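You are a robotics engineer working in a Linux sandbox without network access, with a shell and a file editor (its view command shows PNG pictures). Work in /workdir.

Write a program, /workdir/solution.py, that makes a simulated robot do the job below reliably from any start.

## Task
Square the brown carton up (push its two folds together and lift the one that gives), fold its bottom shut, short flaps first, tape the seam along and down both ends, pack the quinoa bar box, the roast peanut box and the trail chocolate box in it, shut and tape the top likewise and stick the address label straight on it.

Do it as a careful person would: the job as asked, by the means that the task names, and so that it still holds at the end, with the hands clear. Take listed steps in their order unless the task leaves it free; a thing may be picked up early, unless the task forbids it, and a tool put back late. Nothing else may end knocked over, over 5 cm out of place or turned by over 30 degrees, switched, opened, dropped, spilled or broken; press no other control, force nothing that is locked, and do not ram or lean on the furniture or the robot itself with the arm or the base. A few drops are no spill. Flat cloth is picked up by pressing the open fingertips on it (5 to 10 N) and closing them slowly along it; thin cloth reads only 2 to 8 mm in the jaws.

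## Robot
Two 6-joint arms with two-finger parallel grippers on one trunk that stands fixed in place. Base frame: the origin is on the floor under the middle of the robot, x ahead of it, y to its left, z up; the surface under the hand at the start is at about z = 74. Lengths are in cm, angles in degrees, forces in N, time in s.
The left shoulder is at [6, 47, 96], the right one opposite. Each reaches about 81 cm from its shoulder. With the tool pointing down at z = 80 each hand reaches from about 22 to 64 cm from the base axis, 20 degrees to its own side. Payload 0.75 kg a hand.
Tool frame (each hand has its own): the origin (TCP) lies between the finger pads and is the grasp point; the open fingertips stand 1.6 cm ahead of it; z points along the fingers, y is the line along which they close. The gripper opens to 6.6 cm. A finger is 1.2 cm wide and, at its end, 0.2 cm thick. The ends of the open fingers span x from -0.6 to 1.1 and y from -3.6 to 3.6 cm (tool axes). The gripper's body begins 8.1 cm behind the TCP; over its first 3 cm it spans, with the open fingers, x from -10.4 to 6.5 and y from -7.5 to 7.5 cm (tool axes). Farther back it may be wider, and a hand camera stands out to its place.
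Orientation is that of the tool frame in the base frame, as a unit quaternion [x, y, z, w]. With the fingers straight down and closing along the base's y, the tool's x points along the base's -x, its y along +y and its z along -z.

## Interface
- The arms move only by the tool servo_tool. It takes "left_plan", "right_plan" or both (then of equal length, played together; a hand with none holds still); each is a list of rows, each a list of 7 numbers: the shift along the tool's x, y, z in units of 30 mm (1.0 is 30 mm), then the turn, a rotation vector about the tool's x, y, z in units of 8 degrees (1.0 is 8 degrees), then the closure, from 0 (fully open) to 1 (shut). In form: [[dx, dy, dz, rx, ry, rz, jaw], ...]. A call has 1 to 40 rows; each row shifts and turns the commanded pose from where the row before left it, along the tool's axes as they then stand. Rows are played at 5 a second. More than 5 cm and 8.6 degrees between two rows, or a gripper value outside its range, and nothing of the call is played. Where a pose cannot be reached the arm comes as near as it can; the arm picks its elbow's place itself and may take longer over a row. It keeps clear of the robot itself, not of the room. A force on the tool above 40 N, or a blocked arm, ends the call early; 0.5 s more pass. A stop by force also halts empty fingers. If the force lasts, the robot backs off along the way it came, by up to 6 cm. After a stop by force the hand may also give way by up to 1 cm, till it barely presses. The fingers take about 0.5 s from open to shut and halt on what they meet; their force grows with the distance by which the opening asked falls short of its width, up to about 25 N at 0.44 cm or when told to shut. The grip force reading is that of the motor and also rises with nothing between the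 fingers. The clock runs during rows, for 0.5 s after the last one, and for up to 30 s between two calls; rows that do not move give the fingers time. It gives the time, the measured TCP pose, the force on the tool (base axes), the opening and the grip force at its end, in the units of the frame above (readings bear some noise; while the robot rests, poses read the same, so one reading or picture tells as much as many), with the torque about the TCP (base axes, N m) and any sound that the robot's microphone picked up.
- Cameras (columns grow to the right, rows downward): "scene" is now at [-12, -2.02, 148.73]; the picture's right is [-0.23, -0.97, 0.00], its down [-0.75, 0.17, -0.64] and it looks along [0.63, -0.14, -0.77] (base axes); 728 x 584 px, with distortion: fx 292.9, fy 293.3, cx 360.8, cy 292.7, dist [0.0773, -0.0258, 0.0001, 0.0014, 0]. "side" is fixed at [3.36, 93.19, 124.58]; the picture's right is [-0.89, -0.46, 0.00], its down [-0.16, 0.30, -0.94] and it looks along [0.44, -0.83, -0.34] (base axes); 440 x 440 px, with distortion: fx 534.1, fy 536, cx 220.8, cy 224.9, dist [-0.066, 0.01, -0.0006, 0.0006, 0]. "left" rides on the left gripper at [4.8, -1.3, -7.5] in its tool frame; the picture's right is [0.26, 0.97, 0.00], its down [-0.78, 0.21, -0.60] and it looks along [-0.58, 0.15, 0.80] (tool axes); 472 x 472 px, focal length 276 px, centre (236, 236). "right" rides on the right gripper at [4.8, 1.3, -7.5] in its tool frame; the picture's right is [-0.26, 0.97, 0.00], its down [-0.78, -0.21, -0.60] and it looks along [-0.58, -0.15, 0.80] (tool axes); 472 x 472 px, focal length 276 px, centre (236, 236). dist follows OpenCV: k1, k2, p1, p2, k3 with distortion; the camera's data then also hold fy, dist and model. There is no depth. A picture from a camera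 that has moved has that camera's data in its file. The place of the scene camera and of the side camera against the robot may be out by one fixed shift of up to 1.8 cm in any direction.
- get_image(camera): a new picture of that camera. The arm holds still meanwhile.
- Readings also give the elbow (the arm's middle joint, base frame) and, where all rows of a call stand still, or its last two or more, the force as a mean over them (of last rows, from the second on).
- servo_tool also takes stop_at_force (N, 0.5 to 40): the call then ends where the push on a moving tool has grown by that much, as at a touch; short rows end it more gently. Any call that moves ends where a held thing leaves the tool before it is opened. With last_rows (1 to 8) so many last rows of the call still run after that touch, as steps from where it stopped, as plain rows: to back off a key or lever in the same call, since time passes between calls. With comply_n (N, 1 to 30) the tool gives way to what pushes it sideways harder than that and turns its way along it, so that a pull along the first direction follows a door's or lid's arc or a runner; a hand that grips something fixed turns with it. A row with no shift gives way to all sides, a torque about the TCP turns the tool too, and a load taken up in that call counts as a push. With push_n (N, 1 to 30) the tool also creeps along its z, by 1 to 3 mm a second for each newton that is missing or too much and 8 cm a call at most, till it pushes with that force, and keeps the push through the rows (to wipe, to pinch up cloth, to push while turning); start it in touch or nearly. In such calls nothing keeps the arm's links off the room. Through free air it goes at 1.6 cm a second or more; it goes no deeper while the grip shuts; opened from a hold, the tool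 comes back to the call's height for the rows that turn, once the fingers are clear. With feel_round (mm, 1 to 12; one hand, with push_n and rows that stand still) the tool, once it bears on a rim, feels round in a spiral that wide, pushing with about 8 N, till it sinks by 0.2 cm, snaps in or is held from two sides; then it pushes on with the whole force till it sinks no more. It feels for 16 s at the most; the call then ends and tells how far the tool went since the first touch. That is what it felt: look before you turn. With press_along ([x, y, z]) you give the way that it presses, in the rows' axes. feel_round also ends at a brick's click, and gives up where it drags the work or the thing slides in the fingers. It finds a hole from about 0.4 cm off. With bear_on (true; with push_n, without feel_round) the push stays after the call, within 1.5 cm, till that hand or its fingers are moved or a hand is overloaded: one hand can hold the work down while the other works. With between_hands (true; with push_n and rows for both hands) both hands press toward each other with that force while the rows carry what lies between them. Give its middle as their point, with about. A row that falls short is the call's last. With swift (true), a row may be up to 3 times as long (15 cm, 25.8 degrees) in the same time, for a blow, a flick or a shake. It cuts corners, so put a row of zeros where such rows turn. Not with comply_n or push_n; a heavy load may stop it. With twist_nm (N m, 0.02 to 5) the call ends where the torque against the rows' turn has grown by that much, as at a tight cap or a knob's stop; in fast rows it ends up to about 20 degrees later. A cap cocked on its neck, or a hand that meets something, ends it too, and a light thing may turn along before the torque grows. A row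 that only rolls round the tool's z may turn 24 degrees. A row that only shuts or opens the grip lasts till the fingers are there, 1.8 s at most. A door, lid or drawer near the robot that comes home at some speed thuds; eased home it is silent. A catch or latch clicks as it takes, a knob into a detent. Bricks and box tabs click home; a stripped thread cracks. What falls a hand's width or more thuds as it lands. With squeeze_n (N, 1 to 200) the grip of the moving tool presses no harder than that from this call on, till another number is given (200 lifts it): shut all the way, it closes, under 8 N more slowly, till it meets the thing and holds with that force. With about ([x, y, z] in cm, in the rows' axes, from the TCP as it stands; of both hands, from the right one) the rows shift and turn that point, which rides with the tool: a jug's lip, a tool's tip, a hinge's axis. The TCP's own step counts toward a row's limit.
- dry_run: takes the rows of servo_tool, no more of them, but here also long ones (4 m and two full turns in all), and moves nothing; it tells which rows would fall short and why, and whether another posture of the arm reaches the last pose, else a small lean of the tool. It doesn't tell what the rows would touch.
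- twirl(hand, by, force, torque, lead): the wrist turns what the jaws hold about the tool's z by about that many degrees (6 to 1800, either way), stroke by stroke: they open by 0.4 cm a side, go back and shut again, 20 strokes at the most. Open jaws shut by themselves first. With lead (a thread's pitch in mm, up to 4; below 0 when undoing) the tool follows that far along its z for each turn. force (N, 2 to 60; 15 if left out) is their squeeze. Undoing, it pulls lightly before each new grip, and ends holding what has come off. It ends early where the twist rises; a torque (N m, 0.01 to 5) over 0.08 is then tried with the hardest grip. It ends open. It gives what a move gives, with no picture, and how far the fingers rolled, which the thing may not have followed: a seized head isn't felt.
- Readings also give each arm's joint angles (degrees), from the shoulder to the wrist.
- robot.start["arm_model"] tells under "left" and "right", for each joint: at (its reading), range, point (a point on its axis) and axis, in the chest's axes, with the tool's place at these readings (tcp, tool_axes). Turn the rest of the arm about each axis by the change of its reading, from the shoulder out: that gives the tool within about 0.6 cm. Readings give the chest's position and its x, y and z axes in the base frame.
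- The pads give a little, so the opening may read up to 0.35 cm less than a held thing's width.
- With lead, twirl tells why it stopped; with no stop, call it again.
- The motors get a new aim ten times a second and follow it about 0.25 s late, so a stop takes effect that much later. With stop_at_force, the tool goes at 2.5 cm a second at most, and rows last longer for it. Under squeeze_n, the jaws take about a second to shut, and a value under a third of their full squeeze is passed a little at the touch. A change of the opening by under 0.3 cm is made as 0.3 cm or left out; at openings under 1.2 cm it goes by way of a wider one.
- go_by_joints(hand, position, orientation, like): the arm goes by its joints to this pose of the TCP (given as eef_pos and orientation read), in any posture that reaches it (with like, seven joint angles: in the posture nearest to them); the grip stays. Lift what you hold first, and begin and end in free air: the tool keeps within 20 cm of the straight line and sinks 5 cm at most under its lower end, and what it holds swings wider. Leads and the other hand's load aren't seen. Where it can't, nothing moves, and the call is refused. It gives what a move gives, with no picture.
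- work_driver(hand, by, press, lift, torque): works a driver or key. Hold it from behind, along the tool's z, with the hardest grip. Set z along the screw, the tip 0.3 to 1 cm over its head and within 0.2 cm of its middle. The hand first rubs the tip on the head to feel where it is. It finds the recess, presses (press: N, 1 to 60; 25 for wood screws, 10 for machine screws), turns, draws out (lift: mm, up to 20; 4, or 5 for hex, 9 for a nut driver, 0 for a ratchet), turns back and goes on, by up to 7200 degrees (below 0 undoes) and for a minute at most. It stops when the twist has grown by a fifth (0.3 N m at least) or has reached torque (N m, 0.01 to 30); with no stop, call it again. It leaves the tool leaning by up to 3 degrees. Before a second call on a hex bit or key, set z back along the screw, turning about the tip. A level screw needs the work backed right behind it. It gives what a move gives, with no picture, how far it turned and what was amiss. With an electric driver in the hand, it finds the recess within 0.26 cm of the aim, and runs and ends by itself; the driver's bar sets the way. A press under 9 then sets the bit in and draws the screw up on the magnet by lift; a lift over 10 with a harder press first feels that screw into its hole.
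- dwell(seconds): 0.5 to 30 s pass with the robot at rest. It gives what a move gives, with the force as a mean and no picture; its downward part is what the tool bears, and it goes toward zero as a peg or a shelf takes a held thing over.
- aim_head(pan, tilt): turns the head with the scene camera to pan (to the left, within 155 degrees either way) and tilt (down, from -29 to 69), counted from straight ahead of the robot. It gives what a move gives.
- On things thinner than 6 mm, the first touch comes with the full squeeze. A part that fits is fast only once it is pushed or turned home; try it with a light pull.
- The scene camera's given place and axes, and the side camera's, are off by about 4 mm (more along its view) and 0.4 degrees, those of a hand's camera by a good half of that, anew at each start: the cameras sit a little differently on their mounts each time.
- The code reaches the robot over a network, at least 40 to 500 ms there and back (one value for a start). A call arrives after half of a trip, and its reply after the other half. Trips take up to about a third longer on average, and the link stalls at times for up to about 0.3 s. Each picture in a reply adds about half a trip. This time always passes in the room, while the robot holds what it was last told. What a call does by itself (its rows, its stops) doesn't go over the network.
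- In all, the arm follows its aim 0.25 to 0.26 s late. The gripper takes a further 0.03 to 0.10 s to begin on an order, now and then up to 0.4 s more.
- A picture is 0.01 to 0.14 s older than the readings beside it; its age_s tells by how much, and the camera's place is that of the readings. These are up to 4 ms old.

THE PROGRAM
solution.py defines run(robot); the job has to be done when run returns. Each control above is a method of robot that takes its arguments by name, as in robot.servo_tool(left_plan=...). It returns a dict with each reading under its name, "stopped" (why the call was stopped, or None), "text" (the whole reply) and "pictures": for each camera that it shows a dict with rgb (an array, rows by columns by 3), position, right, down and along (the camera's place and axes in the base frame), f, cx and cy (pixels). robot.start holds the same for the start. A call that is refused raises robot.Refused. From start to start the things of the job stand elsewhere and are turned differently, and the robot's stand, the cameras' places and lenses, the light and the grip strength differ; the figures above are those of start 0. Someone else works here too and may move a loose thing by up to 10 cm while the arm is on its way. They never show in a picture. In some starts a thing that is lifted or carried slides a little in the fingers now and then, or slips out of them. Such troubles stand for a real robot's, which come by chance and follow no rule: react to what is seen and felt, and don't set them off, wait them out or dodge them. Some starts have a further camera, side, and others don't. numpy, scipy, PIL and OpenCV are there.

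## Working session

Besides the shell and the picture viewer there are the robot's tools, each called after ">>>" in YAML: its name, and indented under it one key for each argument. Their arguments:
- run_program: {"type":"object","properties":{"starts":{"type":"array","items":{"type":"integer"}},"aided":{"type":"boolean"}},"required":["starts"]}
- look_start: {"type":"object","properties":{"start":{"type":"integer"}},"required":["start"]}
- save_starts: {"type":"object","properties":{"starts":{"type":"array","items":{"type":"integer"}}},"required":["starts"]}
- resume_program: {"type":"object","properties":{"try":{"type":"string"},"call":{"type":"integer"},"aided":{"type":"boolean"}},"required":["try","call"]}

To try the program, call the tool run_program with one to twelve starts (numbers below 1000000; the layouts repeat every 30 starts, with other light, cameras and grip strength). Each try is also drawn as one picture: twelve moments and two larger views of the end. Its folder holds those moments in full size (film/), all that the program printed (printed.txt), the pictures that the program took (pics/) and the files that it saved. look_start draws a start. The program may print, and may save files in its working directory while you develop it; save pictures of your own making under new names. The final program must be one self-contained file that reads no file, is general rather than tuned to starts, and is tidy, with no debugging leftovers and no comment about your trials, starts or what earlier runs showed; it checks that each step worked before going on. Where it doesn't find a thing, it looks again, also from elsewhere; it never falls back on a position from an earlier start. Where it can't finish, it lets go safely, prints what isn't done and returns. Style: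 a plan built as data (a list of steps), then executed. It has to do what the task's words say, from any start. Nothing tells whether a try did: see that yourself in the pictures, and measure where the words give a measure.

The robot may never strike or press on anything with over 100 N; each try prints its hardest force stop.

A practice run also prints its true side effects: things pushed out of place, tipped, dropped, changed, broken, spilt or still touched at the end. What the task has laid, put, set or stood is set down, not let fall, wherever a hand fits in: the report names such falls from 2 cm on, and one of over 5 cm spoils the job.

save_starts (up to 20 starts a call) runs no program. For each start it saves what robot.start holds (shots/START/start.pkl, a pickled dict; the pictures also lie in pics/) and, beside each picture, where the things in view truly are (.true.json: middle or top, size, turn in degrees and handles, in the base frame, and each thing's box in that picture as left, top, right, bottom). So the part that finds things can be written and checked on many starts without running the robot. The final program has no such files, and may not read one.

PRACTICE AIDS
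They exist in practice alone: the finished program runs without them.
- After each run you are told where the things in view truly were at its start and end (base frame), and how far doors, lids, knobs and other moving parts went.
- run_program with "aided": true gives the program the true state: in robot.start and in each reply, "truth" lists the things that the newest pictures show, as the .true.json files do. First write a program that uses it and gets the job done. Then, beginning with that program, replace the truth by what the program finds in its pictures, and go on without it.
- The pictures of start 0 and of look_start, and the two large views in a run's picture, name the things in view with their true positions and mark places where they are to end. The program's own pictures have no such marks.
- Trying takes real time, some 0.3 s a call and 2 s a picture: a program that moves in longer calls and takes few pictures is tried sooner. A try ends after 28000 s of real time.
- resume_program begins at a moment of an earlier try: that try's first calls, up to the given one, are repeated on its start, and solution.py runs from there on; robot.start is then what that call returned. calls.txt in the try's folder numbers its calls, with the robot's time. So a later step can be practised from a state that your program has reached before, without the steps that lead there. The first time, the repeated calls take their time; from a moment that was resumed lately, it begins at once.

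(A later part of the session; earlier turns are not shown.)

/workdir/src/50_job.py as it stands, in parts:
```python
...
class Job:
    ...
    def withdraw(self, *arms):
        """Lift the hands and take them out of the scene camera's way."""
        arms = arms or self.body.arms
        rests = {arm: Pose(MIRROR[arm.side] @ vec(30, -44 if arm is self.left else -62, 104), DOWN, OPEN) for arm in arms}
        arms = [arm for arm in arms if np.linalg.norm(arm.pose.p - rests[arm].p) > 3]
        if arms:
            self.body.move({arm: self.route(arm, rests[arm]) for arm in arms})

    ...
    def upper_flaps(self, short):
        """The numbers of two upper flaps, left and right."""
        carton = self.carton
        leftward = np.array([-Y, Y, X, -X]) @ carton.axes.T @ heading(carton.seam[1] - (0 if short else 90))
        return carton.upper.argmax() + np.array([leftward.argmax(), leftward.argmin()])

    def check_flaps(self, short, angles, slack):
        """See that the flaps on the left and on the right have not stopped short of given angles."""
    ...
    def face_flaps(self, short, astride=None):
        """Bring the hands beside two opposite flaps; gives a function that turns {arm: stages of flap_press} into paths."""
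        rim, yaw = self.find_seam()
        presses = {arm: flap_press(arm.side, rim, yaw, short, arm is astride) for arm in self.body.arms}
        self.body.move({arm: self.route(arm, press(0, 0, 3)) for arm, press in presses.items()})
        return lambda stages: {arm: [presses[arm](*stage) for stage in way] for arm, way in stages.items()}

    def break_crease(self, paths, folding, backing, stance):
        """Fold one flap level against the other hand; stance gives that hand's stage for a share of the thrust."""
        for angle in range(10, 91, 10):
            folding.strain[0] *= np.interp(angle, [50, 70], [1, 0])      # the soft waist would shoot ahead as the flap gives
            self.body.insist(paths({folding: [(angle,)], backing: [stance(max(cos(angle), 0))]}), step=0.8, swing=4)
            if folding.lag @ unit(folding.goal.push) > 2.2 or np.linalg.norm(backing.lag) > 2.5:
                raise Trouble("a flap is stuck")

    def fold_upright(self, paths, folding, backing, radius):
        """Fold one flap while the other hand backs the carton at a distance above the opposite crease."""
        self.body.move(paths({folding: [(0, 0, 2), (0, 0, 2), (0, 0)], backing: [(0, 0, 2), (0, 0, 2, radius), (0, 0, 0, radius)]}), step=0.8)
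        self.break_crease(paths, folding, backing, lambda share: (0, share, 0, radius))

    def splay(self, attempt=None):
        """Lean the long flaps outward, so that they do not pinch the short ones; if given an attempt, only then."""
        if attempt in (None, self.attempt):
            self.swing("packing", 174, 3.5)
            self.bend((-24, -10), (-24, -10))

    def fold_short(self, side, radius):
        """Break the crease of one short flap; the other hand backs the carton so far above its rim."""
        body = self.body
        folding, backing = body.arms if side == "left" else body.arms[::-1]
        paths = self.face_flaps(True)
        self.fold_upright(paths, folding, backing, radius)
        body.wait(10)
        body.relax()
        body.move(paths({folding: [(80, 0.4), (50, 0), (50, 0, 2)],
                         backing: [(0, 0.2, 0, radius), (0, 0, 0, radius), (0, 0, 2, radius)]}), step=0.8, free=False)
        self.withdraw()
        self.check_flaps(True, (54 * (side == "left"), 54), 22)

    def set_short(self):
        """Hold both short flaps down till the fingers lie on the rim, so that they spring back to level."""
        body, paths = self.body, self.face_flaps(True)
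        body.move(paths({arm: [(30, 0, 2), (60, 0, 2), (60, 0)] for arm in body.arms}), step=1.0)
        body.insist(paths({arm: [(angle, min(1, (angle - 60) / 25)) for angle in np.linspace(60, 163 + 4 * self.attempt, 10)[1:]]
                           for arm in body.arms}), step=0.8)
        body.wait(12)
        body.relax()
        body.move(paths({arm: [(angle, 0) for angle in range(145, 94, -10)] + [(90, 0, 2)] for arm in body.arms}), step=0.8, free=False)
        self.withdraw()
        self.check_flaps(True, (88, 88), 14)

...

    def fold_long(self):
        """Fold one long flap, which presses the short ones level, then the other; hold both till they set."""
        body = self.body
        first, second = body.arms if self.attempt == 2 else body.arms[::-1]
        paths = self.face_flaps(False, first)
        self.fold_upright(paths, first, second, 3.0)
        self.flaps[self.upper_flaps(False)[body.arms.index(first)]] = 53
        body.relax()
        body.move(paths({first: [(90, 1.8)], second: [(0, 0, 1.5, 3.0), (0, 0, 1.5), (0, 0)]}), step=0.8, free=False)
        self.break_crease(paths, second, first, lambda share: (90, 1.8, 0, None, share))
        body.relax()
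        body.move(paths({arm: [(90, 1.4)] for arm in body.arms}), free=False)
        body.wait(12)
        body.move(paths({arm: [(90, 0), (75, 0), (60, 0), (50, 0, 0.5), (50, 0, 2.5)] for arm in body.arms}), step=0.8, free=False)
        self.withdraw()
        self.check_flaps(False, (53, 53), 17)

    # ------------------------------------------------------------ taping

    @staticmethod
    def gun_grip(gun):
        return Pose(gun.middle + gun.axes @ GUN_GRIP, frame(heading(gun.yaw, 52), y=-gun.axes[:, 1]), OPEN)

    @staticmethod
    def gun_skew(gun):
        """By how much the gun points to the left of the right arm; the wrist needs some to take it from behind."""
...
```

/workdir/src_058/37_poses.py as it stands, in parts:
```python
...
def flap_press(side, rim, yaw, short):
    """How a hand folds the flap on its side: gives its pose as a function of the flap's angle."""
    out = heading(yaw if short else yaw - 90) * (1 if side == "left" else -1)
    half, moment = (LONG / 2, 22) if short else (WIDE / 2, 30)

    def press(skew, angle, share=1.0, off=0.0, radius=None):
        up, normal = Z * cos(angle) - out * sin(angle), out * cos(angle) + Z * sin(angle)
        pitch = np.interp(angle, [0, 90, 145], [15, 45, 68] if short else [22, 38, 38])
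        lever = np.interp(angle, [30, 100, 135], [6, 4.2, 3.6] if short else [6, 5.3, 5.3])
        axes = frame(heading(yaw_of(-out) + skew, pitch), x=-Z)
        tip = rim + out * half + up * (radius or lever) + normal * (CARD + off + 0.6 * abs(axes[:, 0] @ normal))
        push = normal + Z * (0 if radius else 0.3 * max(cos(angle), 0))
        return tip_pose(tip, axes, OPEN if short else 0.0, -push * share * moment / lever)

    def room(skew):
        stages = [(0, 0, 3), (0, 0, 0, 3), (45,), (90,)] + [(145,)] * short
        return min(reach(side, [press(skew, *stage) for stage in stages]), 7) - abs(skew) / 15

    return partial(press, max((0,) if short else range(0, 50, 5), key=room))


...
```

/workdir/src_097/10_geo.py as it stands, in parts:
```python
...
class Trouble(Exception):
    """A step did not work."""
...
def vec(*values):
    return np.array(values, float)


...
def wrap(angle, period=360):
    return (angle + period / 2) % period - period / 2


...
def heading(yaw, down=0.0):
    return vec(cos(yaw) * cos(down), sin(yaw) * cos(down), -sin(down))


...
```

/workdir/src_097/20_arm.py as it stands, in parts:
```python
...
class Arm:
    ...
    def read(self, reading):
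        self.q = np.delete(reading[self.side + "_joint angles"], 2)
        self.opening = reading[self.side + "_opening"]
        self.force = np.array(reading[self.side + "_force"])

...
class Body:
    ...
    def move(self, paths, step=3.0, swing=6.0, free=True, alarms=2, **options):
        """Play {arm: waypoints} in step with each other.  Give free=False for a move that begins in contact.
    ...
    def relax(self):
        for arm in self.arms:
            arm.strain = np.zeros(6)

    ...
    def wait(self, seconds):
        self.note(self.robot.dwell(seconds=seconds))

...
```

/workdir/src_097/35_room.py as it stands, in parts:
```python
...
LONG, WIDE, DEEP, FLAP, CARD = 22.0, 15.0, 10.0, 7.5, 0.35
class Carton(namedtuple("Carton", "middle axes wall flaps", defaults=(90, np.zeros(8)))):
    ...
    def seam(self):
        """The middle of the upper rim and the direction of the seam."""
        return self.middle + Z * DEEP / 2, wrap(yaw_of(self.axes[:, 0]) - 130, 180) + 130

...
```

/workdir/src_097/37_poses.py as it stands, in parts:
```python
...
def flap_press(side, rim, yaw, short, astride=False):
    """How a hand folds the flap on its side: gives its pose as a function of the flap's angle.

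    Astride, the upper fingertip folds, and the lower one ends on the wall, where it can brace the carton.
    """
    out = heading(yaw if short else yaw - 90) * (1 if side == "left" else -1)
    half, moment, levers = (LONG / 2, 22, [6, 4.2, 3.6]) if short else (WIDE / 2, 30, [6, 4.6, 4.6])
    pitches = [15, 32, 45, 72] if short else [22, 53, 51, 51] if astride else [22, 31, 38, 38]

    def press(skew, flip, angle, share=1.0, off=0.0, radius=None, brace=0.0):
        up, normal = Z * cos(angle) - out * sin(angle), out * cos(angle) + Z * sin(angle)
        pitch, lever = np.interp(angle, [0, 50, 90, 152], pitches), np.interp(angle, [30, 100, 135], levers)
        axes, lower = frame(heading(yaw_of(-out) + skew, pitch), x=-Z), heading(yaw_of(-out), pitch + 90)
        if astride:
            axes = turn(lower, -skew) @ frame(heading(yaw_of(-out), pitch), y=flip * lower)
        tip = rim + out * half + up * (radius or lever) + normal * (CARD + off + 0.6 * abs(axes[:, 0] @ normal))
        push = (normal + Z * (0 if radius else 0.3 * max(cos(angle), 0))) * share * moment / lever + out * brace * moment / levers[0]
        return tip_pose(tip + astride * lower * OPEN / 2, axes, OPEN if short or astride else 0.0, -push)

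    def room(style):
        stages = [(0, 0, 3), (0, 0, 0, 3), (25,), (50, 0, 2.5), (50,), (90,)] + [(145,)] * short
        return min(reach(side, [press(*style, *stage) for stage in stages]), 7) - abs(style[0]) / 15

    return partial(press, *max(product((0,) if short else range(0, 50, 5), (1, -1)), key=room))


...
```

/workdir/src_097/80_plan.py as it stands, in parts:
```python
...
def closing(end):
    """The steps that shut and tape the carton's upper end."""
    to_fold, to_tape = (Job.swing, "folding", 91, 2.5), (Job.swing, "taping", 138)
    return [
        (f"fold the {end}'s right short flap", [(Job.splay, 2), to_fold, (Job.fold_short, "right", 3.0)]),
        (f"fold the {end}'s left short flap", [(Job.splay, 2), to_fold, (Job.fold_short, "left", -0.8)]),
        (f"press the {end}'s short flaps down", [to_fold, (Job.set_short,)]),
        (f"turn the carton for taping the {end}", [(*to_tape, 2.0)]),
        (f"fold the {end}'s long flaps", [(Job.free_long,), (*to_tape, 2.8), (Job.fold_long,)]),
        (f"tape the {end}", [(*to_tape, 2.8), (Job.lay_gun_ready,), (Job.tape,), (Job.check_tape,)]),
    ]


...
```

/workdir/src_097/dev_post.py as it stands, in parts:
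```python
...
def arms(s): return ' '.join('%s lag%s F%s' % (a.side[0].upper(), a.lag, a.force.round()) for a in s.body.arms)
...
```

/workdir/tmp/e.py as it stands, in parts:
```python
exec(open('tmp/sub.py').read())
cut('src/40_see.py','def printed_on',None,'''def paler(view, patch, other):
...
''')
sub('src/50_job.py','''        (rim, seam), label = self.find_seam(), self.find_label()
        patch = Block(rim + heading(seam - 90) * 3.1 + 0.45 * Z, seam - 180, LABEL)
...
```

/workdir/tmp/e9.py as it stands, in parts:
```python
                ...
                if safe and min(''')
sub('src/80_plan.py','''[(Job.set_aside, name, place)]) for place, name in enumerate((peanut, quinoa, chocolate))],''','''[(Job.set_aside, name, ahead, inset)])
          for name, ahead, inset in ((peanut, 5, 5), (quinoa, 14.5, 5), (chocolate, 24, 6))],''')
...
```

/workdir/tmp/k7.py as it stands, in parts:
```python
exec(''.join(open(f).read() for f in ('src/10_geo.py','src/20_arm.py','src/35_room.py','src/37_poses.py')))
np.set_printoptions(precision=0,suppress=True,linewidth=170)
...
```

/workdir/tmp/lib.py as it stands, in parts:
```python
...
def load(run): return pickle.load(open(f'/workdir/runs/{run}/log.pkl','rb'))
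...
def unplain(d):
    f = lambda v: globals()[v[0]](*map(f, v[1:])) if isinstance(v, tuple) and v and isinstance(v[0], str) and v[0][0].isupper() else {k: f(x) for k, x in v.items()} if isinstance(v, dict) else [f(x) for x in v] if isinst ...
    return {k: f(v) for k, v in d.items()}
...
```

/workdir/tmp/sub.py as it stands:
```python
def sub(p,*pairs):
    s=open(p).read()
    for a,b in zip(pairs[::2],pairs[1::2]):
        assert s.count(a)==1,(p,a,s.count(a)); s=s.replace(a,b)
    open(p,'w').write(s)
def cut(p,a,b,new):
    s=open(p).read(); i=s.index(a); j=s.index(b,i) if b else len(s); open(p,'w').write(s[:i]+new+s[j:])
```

View /workdir/tmp/a.png

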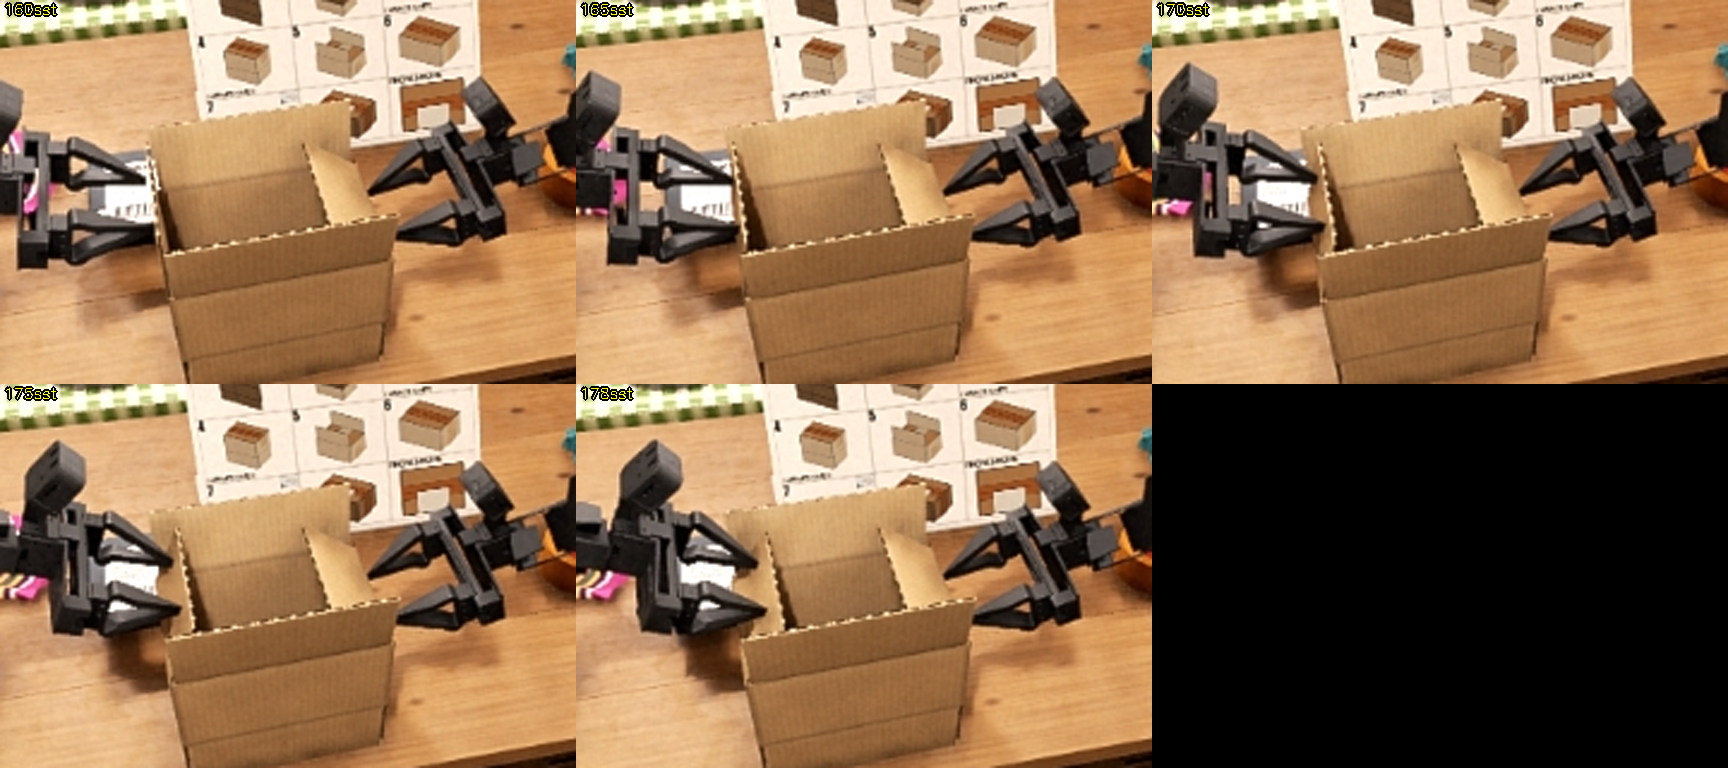

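```bash
cd /workdir && cat > tmp/sh.py <<'E'
exec(open('/workdir/tmp/lib.py').read())
K=sys.argv[1]; side={'8':'right','9':'left'}[K]
for run in sorted(os.listdir('/workdir/runs')):
    if run<'081': continue
    try: L=load(run)
    except Exception: continue
    S=L['snaps']; arms=S['end']['arms']
    if K not in S: continue
    a=S[K]['n']; b=S.get(str(int(K)+1),S['end'])['n']
    E=[e for e in L['log'] if a<e['n']<=b and np.linalg.norm(e['goal'][side][3])>1][:9]
    v=[v for v in L['views'] if int(v['name'][:3])<E[0]['n'] and v['name'].endswith('s.png')][-1]
    n=[v for v in L['views'] if int(v['name'][:3])>E[0]['n']][0]
    C=unplain(n['world'])['carton']; t=v['truth'].get('brown carton'); o='%s fit %.1f wall %.0f'%(run,C.seam[1],C.wall)
    if t: 
        c=vec(*t['centre']); m=c-heading(t['yaw']+90)*7.68*np.sign((c-C.middle)@heading(t['yaw']+90)); o+=' dyaw %.1f dpos %s'%(wrap(C.seam[1]-t['yaw'],180),(C.middle-m)[:2])
    o+=' F '+' '.join('%.0f'%abs(e['r'][side+'_force'][1]) for e in E)+' Fz %.0f'%E[-1]['r'][side+'_force'][2]
    print(o)
E
python3 tmp/sh.py 9; python3 tmp/sh.py 8
```

```text
081_start6 fit 91.3 wall 90 dyaw -1.7 dpos [ 0.2 -0.4] F 5 8 8 6 4 5 4 1 2 Fz 20
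083_start13 fit 92.0 wall 88 F 5 6 7 8 8 8 7 9 10 Fz 24
088_start14 fit 91.2 wall 90 F 4 6 6 5 5 4 2 2 1 Fz 4
088_start15 fit 90.0 wall 90 F 5 7 7 6 4 2 1 2 2 Fz 4
089_start16 fit 91.0 wall 90 F 6 8 7 6 4 3 2 1 2 Fz 4
089_start17 fit 91.3 wall 89 F 6 7 6 9 7 6 7 7 6 Fz 21
089_start18 fit 90.8 wall 88 F 8 8 9 8 7 5 2 2 3 Fz 4
089_start19 fit 92.2 wall 89 F 6 6 8 10 8 9 10 10 8 Fz 24
089_start20 fit 89.3 wall 90 F 5 6 6 5 4 3 1 1 2 Fz 4
089_start21 fit 90.5 wall 88 F 5 7 8 5 4 3 2 0 2 Fz 4
097_start32 fit 89.7 wall 91 dyaw -1.3 dpos [ 0.3 -0.2] F 4 7 7 7 3 2 2 1 2 Fz 4
097_start34 fit 90.8 wall 88 dyaw -1.2 dpos [ 0.  -0.3] F 7 6 8 9 6 8 8 5 6 Fz 25
097_start38 fit 92.0 wall 88 dyaw 0.0 dpos [0.2 0.6] F 4 6 7 7 4 4 5 3 0 Fz 16
097_start39 fit 90.8 wall 89 dyaw -1.2 dpos [0.  0.1] F 6 7 8 9 8 10 9 6 6 Fz 22
097_start40 fit 91.5 wall 90 dyaw -0.5 dpos [0.5 0.1] F 5 7 7 8 6 7 6 6 5 Fz 23
097_start41 fit 89.8 wall 88 dyaw -0.2 dpos [ 0.8 -0.4] F 5 6 7 7 7 7 4 8 7 Fz 22
097_start47 fit 91.5 wall 89 dyaw -0.5 dpos [-0.   0.2] F 4 7 6 7 6 7 7 7 9 Fz 21
097_start49 fit 92.2 wall 90 dyaw -0.8 dpos [0.1 0. ] F 5 7 7 5 4 2 2 2 1 Fz 3
097_start51 fit 89.2 wall 88 dyaw 0.2 dpos [-0.2  0.5] F 5 6 7 6 6 5 6 5 6 Fz 18
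097_start52 fit 92.0 wall 88 dyaw -1.0 dpos [-0.3 -0.4] F 5 6 7 8 10 10 9 10 10 Fz 24
097_start53 fit 89.3 wall 91 dyaw 1.3 dpos [-0.1  1.1] F 5 6 7 7 5 6 4 5 5 Fz 21
097_start54 fit 90.5 wall 88 dyaw -0.5 dpos [0.4 0.8] F 6 6 7 6 4 2 1 0 3 Fz 4
098_start52 fit 89.3 wall 90 dyaw -1.7 dpos [-0.2 -0.1] F 9 11 12 8 Fz 20
099_start52 fit 90.0 wall 88 dyaw -1.0 dpos [-0.3 -0.5] F 5 6 6 8 7 7 7 5 Fz 5
081_start6 fit 91.3 wall 88 dyaw -1.7 dpos [ 0.2 -0.2] F 3 4 5 4 4 0 1 0 1 Fz 4
083_start13 fit 91.0 wall 89 F 1 4 4 5 3 2 2 2 1 Fz 4
088_start14 fit 91.5 wall 88 F 2 4 6 5 2 2 2 0 1 Fz 4
088_start15 fit 90.0 wall 88 F 4 5 4 4 3 2 0 1 0 Fz 4
089_start16 fit 91.2 wall 88 F 3 4 5 5 3 1 1 1 0 Fz 4
089_start17 fit 91.5 wall 90 F 3 4 5 3 2 0 1 1 2 Fz 5
089_start18 fit 90.3 wall 88 F 3 4 5 4 3 0 1 0 1 Fz 4
089_start19 fit 91.2 wall 90 F 2 4 4 3 3 0 1 0 0 Fz 4
089_start20 fit 90.0 wall 88 F 2 4 3 4 2 1 0 0 0 Fz 5
089_start21 fit 89.7 wall 88 F 3 3 4 4 2 1 0 1 1 Fz 4
097_start32 fit 90.0 wall 86 dyaw -1.0 dpos [ 0.2 -0.4] F 2 3 4 4 3 1 0 1 1 Fz 5
097_start34 fit 91.0 wall 88 dyaw -1.0 dpos [-0.1 -0.5] F 3 4 5 6 4 2 0 0 0 Fz 4
097_start38 fit 91.2 wall 89 dyaw -0.8 dpos [0.2 0.5] F 2 4 4 5 2 3 0 0 1 Fz 5
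097_start39 fit 90.0 wall 89 dyaw -1.0 dpos [-0.  -0.1] F 4 4 4 3 2 1 0 2 0 Fz 4
097_start40 fit 91.8 wall 88 dyaw -0.2 dpos [0.4 0.2] F 2 4 4 4 2 1 0 0 2 Fz 4
097_start41 fit 89.0 wall 88 dyaw 0.0 dpos [ 0.9 -0.2] F 2 4 4 5 2 2 0 0 1 Fz 6
097_start47 fit 90.8 wall 90 dyaw -0.2 dpos [-0.  -0.2] F 3 3 5 3 3 1 0 1 0 Fz 6
097_start49 fit 91.0 wall 90 dyaw -1.0 dpos [ 0.1 -0.1] F 2 4 3 2 1 0 1 0 0 Fz 5
097_start51 fit 89.0 wall 86 dyaw -0.0 dpos [-0.2  0.9] F 2 4 3 3 3 1 1 0 0 Fz 4
097_start52 fit 91.5 wall 87 dyaw -1.5 dpos [-0.3 -0.3] F 2 3 5 8 12 10 9 8 9 Fz 2
097_start53 fit 88.8 wall 89 dyaw 0.8 dpos [-0.   1.8] F 3 4 4 4 2 1 0 1 0 Fz 4
097_start54 fit 90.8 wall 88 dyaw 0.8 dpos [0.5 0.5] F 4 4 6 9 13 11 8 9 9 Fz 23
098_start52 fit 89.8 wall 88 dyaw -1.2 dpos [-0.2 -0.3] F 4 1 0 0 Fz 4
099_start52 fit 90.0 wall 88 dyaw -1.0 dpos [-0.2 -0.4] F 5 1 0 0 Fz 4
```

```bash
cd /workdir && python3 - <<'E'
exec(open('tmp/sub.py').read())
sub('src/37_poses.py','''    half, moment, levers = (LONG / 2, 22, [6, 4.2, 3.6]) if short else (WIDE / 2, 30, [6, 4.6, 4.6])
    pitches = [15, 32, 45, 72] if short else [22, 53, 51, 51] if astride else [22, 31, 38, 38]
''','''    half, moment = (LONG / 2, 22) if short else (WIDE / 2, 30)
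    abreast = short and not astride
    pitches = [15, 32, 45, 72] if abreast else [22, 53, 51, 51] if astride else [22, 31, 38, 38]
    levers = [6, 4.2, 3.6] if abreast else [6, 4.6, 4.6]
''','[(145,)] * short','[(152,)] * abreast','product((0,) if short else','product((0,) if abreast else')
cut('src/50_job.py','    def fold_upright(','    def splay(','''    def fold_pair(self, short):
        """Fold one flap against the other hand, brace the carton while that hand folds the other, and hold both till they set."""
        body, hold = self.body, 1.0 if short else 1.8
        first, second = body.arms if self.attempt == 3 else body.arms[::-1]
        paths = self.face_flaps(short, first)
        body.move(paths({first: [(0, 0, 2), (0, 0, 2), (0, 0)], second: [(0, 0, 2), (0, 0, 2, 3), (0, 0, 0, 3)]}), step=0.8)
        self.break_crease(paths, first, second, lambda share: (0, share, 0, 3))
        self.flaps[self.upper_flaps(short)[body.arms.index(first)]] = 53
        body.move(paths({first: [(90, hold)], second: [(0, 0, 1.5, 3), (0, 0, 1.5), (0, 0)]}), step=0.8, free=False)
        self.break_crease(paths, second, first, lambda share: (90, hold, 0, None, share))
        body.move(paths({arm: [(90, (1 + hold) / 2)] for arm in body.arms}), free=False)
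        body.wait(12)
        body.move(paths({arm: [(90, 0), (75, 0), (60, 0), (50, 0, 0.5), (50, 0, 2.5)] for arm in body.arms}), step=0.8, free=False)
        self.withdraw()
        self.check_flaps(short, (53, 53), 22 if short else 17)

''')
cut('src/50_job.py','    def fold_short(','    def set_short(','')
cut('src/50_job.py','    def fold_long(','    # ------------------------------------------------------------ taping','')
sub('src/50_job.py','''                raise Trouble("a flap is stuck")
''','''                raise Trouble("a flap is stuck")
        self.body.relax()
''')
sub('src/80_plan.py','''        (f"fold the {end}'s right short flap", [(Job.splay, 2), to_fold, (Job.fold_short, "right", 3.0)]),
        (f"fold the {end}'s left short flap", [(Job.splay, 2), to_fold, (Job.fold_short, "left", -0.8)]),
''','''        (f"turn the carton for folding the {end}", [to_fold]),
        (f"fold the {end}'s short flaps", [(Job.splay, 2), to_fold, (Job.fold_pair, True)]),
''','(Job.fold_long,)','(Job.fold_pair, False)')
E
cat tmp/fake.py tmp/mc.sh; python3 tmp/mk.py diag && sh tmp/fall.sh
```

```text
# kinematic stand-in: fake.py [start]
import sys,pickle,numpy as np,os,io,contextlib,json,glob
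from scipy.spatial.transform import Rotation as Rot
G={'FAKE':True}; src=''.join(open(f).read() for f in sorted(glob.glob('src/[0-8]*.py')))+open('src/dev_pre.py').read()+'SNAP=None\n'+open('src/dev_post.py').read()+open('exp/all.py').read(); D='/tmp/fk'+sys.argv[1]+os.environ.get('SEED',''); os.makedirs(D,exist_ok=True); os.chdir(D); exec(src,G)
class F:
    class Refused(Exception): pass
    def __init__(s,r):
        s.start=dict(r); s.r=dict(r); s.c={}; s.d={}
        for i,h in enumerate(('left','right')):
            q=np.delete(r[h+'_joint angles'],2); s.d[h]=G['SNAP']['arms'][i]['drift'] if G['SNAP'] else np.zeros(6); s.c[h]=G['SNAP']['arms'][i]['aim'] if G['SNAP'] else G['forward'](h,q-G['sag'](q))
    def servo_tool(s,**k):
        for h in('left','right'):
            for row in k.get(h+'_plan',[]):
                p,R=s.c[h]; row=np.array(row)
                if not k.get('swift') and(np.linalg.norm(row[:3])*3>5 or np.linalg.norm(row[3:6])*8>8.6): print('!! long row',row)
                s.c[h]=p+R@row[:3]*3,R@Rot.from_rotvec(np.radians(row[3:6]*8)).as_matrix(); q=G['inverse'](h,*s.c[h]); q=q+G['sag'](q)
                old=np.delete(s.r[h+'_joint angles'],2); q=np.clip(old,q-G['FRICTION'],q+G['FRICTION'])
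                if abs(q-old).max()>30: print('!! jump',h,old.round(),q.round())
                s.r[h+'_joint angles']=list(np.insert(q,2,0)); s.r[h+'_opening']=6.6*(1-row[6])
        s.r['stopped']=None
        if k.get('squeeze_n')==12: s.r['left_opening']=4.8
        if k.get('squeeze_n')==200: s.r['right_opening']=2.2
        s.r['heard']='rip, snap' if np.random.rand()<float(os.environ.get('RIP',1)) else ''
        return dict(s.r)
    def get_image(s,camera): return dict(pictures={camera:dict(rgb=np.zeros((8,8,3),np.uint8),f=1,cx=1,cy=1,position=[0,0,0],right=[1,0,0],down=[0,1,0],along=[0,0,1])})
    def dwell(s,**k): return dict(s.r)
    aim_head=dwell
if G['SNAP']: r=dict(G['SNAP']['reading'],text='')
else:
    s=sys.argv[1]; r=pickle.load(open(f'/workdir/shots/{s}/start.pkl','rb')); r['text']=''; r['truth']=[t for f in glob.glob(f'/workdir/shots/{s}/pics/*.true.json') for t in json.load(open(f))['things']]
if not G['SNAP'] and not any('gun' in t['name'] for t in r['truth']): r['truth'].append(dict(name='red tape gun',centre=[57,-66,76.9],yaw=0,size=[30.7,12.5,5.8],handles=[[48,-68,76.9]]))
if not G['SNAP'] and not any('brown carton'==t['name'] for t in r['truth']): r['truth']+=[dict(name='brown carton',centre=[48,-26,74.2],yaw=-88,tilt=0)]
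T={t['name']:t for t in r['truth']}; G['T']=T; G['OFF']=np.array(eval(os.environ.get('OFF','0,0,0')))
exec("""
def _blk(t): return Block(vec(*t['centre']), t['yaw'], vec(*t['size']))
CORNER = vec(32.5 if T['quinoa bar box']['centre'][0] > 38 else 27, 35.5 if T['roast peanut box']['centre'][1] > 7 else 25.5, TABLE)
import os; SEED = os.environ.get('SEED'); RNG = np.random.default_rng(int(SEED or 0)); U = lambda a, b=None: RNG.uniform(*((-a, a) if b is None else (a, b))) * bool(SEED)
if SEED:
    CORNER = vec(*[(27, 25.5), (32.5, 25.5), (32.5, 35.5), (27, 31), (27.5, 20.3)][int(SEED) % 5], TABLE) + vec(U(0.7), U(0.7), 0)
    for k, (x0, x1, y0, y1, a0, a1) in {'brown carton': (12, 22, -58, -51, -106, -70), 'quinoa bar box': (8, 11, -36, -31, -40, 30), 'roast peanut box': (8, 11, -25, -22, -25, 30),
            'trail chocolate box': (19, 22, -32, -27, -110, -65), 'address label': (28, 33.5, -32, -26, -128, -70), 'red tape gun': (17, 31, -97, -86, -15, 18)}.items():
        T[k] = dict(T[k], centre=at_height(CORNER + vec(U(x0, x1), U(y0, y1), 0), T[k]['centre'][2]), yaw=U(a0, a1))
def jitter(g, d, a, w=0): return g._replace(middle=g.middle + d * U(0, 1) ** 0.5 * heading(U(180)), axes=turn(Z, U(a)) @ g.axes, wall=89 + U(w) if w else g.wall)
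W = {k: _blk(T[k]) for k in BOXES}; c = T['brown carton']; a = heading(c['yaw']); W['c'] = Carton(c['centre'] + 7.5 * a, np.column_stack([a, Z, np.cross(a, Z)]), 2); N = [0]
solve_errors = lambda v: (np.zeros((3, 12)), 999, 999); find_corner = lambda v: CORNER; within = lambda *a: np.ones((8, 8), bool)
fit_box = lambda v, n, r: W[n]; W['g'] = _blk(T['red tape gun']); fit_gun = lambda *a: W['g']; hook(Job, 'withdraw', lambda *a: 'lay_gun_ready' in [f.name for f in traceback.extract_stack()] and W.update(g=JOB.home)); cover = lambda *a: 99; paler = lambda *a: True
fit_label = lambda *a: None if JOB.left.gap == 0 else Block(vec(*T['address label']['centre']), T['address label']['yaw'] + 90, LABEL)
fit_held_gun = lambda v, m, A: (m, A, 9); taped = lambda v, s, a: np.ones(len(s), bool)
def fit_carton(v, gs, *a):
    who = [f.name for f in traceback.extract_stack()]; g = W['c']
    if 'draw_flat' in who:
        N[0] += 1
        if N[0] > 1: a = heading(-90 + U(5.5)); g = Carton(JOB.flat_spot() + vec(U(1.6), U(1.6), 0) + 18.5 * a, np.column_stack([a, Z, np.cross(a, Z)]), 2)
    elif 'square_up' in who: w = 25 if g.wall < 9 else 89 + U(5); g = jitter(g._replace(wall=w, middle=g.middle + g.axes[:, 0] * (7.5 * (cos(w) - cos(g.wall)) - 1.8)), 0.7, 1.5)
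    elif not gs[-1].lying: g = gs[-1]
    if 'fold_long' in who and 'check_flaps' in who: g = g._replace(middle=g.middle + OFF)
    if 'check_turned' in who: g = jitter(gs[-1], 1.5, 5, 4)
    if 'swing' in who and JOB.hoped: g = jitter(g, 1.4, 3, 4)
    if 'check_flaps' in who: g = jitter(g, 2.5, 4) if 'fold_short' in who else jitter(g, 1.2, 3)
    W['c'] = g = g.resting(g.middle); return g, .5
hook(Job, 'slide_box', lambda r, s, n, goal: W.__setitem__(n, W[n]._replace(middle=goal)))
hook(Job, 'slide_box', None, lambda s, n, goal: ('pack' in s.robot.step or 'V' in os.environ) and print('SLIDE', n, s.things[n][:2], goal, s.things['carton'], s.things['feeder'][:2]))
def moved(r, s, pose): n = min(BOXES, key=lambda n: np.linalg.norm(W[n].middle - LAST[0].p)); W[n] = Block(at_height(pose.p, W[n].middle[2]), -90, W[n].size)
LAST = [0]; hook(Job, 'take_box', lambda r, *a: LAST.__setitem__(0, r)); hook(Job, 'set_down', moved)
Arm.lag = property(lambda s: np.zeros(3)); Arm.tip = property(lambda s: s.goal.p + s.goal.axes[:, 2] * TIP); Arm.stiffen = lambda *a: 0; WARN = {}
def row(a, pose):
    pts = hand_points(pose); J = JOB
    for k, b in [('table', TABLETOP), ('platform', TRUNK)] + [(k, J.things[k]) for k in ('feeder',) if k in J.things] + [('board', Block(CORNER + vec(52, -62, 15), 0, vec(20, 46, 30)))]:
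        d = b.distance(pts).min()
        if d < (-0.1 if k == 'table' else 1.0) and d < WARN.get((J.robot.step, a.side, k), 9): WARN[J.robot.step, a.side, k] = round(float(d), 1)
hook(Arm, 'row', None, row)
import os; MARG = {}
if 'PACK' in os.environ: SPOTS['packing'] = eval(os.environ['PACK'])
def marg(a, pose):
    k = JOB.robot.step.split()[0] + a.side[0]
    MARG[k] = min(MARG.get(k, 99), round(margin(a.side, *pose[:2])))
hook(Arm, 'row', None, marg); FIRST = []; hook(Trouble, '__init__', lambda *a: FIRST.append((JOB.carton.middle, round(JOB.carton.seam[1]), JOB.home[:2], JOB.things.get('trail chocolate box', '  ')[:2])))
""",G)
o=io.StringIO()
with contextlib.redirect_stdout(o): G['run'](F(r))
print(o.getvalue()[:600].strip(),G['WARN'] or '')
if 'TROUBLE' in o.getvalue(): L=list(open('notes.txt')); k=next(k for k,l in enumerate(L) if 'TROUBLE' in l); print(G['CORNER'],G['FIRST'][0], L[k].split('[(')[1][:260])
if 'MARG' in os.environ: print(' '.join(f'{k}:{v}' for k,v in G['MARG'].items() if v<4))
export OMP_NUM_THREADS=1; seq $1 $2 | xargs -P2 -I{} sh -c 'echo "{}: $(SEED={} python3 tmp/fake.py 1 2>&1 | cut -c1-400 | grep -v "^end at call.*26 stick_label $" | tail -5)"' | grep -v ": $"
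0: end at call 518 26 stick_label 
1: end at call 524 26 stick_label 
2: end at call 522 26 stick_label 
3: end at call 518 26 stick_label 
4: end at call 518 26 stick_label 
5: end at call 524 26 stick_label 
7: end at call 520 26 stick_label 
6: end at call 524 26 stick_label 
8: end at call 514 26 stick_label 
9: end at call 521 26 stick_label 
10: end at call 522 26 stick_label 
11: end at call 516 26 stick_label 
```

```bash
cd /workdir && ls && wc -l src/*.py && cat tmp/mk.py && cat src/80_plan.py
```

```text
exp
pics
runs
shots
solution.py
src
src_058
src_067
src_068
src_069
src_073
src_078
src_082
src_083
src_088
src_089
src_097
start0
tmp
   132 src/10_geo.py
   160 src/20_arm.py
   100 src/30_cal.py
   133 src/35_room.py
    61 src/37_poses.py
   262 src/40_see.py
   844 src/50_job.py
   126 src/60_tape.py
    65 src/80_plan.py
    70 src/dev_post.py
    21 src/dev_pre.py
  1974 total
# mk.py exp [run snapshot]: development build -> solution.py, then the kinematic check
import sys,pickle,glob,base64,zlib,subprocess
src=''.join(open(f).read() for f in sorted(glob.glob('src/[0-8]*.py')))+open('src/dev_pre.py').read()
if len(sys.argv)>3:
    S=pickle.load(open(f'runs/{sys.argv[2]}/log.pkl','rb'))['snaps'][sys.argv[3]]; print('resume',sys.argv[2],'call',S['n'])
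    src+=f'SNAP=pickle.loads(zlib.decompress(base64.b64decode({base64.b64encode(zlib.compress(pickle.dumps(S)))!r})))\n'
    src+=f'FROM={sys.argv[-1]!r}\n'
else: src+='SNAP=None\n'
open('solution.py','w').write(src+open('src/dev_post.py').read()+open(f'exp/{sys.argv[1]}.py').read())


# ---------------------------------------------------------------- the plan

def closing(end):
    """The steps that shut and tape the carton's upper end."""
    to_fold, to_tape = (Job.swing, "folding", 91, 2.5), (Job.swing, "taping", 138)
    return [
        (f"turn the carton for folding the {end}", [to_fold]),
        (f"fold the {end}'s short flaps", [(Job.splay, 2), to_fold, (Job.fold_pair, True)]),
        (f"press the {end}'s short flaps down", [to_fold, (Job.set_short,)]),
        (f"turn the carton for taping the {end}", [(*to_tape, 2.0)]),
        (f"fold the {end}'s long flaps", [(Job.free_long,), (*to_tape, 2.8), (Job.fold_pair, False)]),
        (f"tape the {end}", [(*to_tape, 2.8), (Job.lay_gun_ready,), (Job.tape,), (Job.check_tape,)]),
    ]


def plan():
    """The steps: what each achieves, and its actions.  An action checks its result, and a step that fails is begun again."""
    quinoa, peanut, chocolate = "quinoa bar box", "roast peanut box", "trail chocolate box"
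    to_pack = (Job.swing, "packing", 174, 2.5)
    return [
        ("line up the cameras with the arms", [(Job.calibrate,)]),
        ("find the things", [(Job.take_stock,)]),
        *[(f"move the {name} out of the way", [(Job.set_aside, name, ahead, inset)])
          for name, ahead, inset in ((peanut, 5, 4.3), (quinoa, 14.5, 5), (chocolate, 24, 6))],
        ("square the carton up", [(Job.draw_flat,), (Job.open_flat,), (Job.square_up,)]),
        ("stand it bottom up", [(Job.stand_up,)]),
        ("splay the bottom's long flaps", [(Job.splay,)]),
        *closing("bottom"),
        ("turn the carton over", [(Job.turn_over,)]),
        ("spread the top flaps", [to_pack, (Job.bend, (-58, -33), (-72, -41))]),
        *[(f"pack the {name}", [to_pack, (Job.pack, name, *place)])
          for name, *place in ((quinoa, 4.0, 0.7, 180, 13), (peanut, -2.4, 0.7, 180, -9), (chocolate, 1.4, 4.6, 90, 0))],
        ("raise the top flaps", [to_pack, (Job.bend, (6, -10), (10, -10))]),
        *closing("top"),
        ("stick the address label on", [(Job.stick_label,)]),
    ]


def carry_out(job, actions):
    """Try a step up to four times; gives None once it has worked, else the last trouble."""
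    troubles, last = (Trouble, job.robot.Refused), None
    for job.attempt in range(4):
        try:
            for action, *arguments in actions:
                action(job, *arguments)
            return None
        except troubles as trouble:
            last = trouble
        for _ in range(3):
            with suppress(*troubles):
                job.retreat()
                break
    return last


def run(robot):
    job, steps = Job(robot), plan()
    for number, (_, actions) in enumerate(steps):
        trouble = carry_out(job, actions)
        if trouble is not None:
            print(f"Stopped because {trouble}.  Not done: {'; '.join(what for what, _ in steps[number:])}.")
            return
    print("The carton is packed, taped and labelled.")
```

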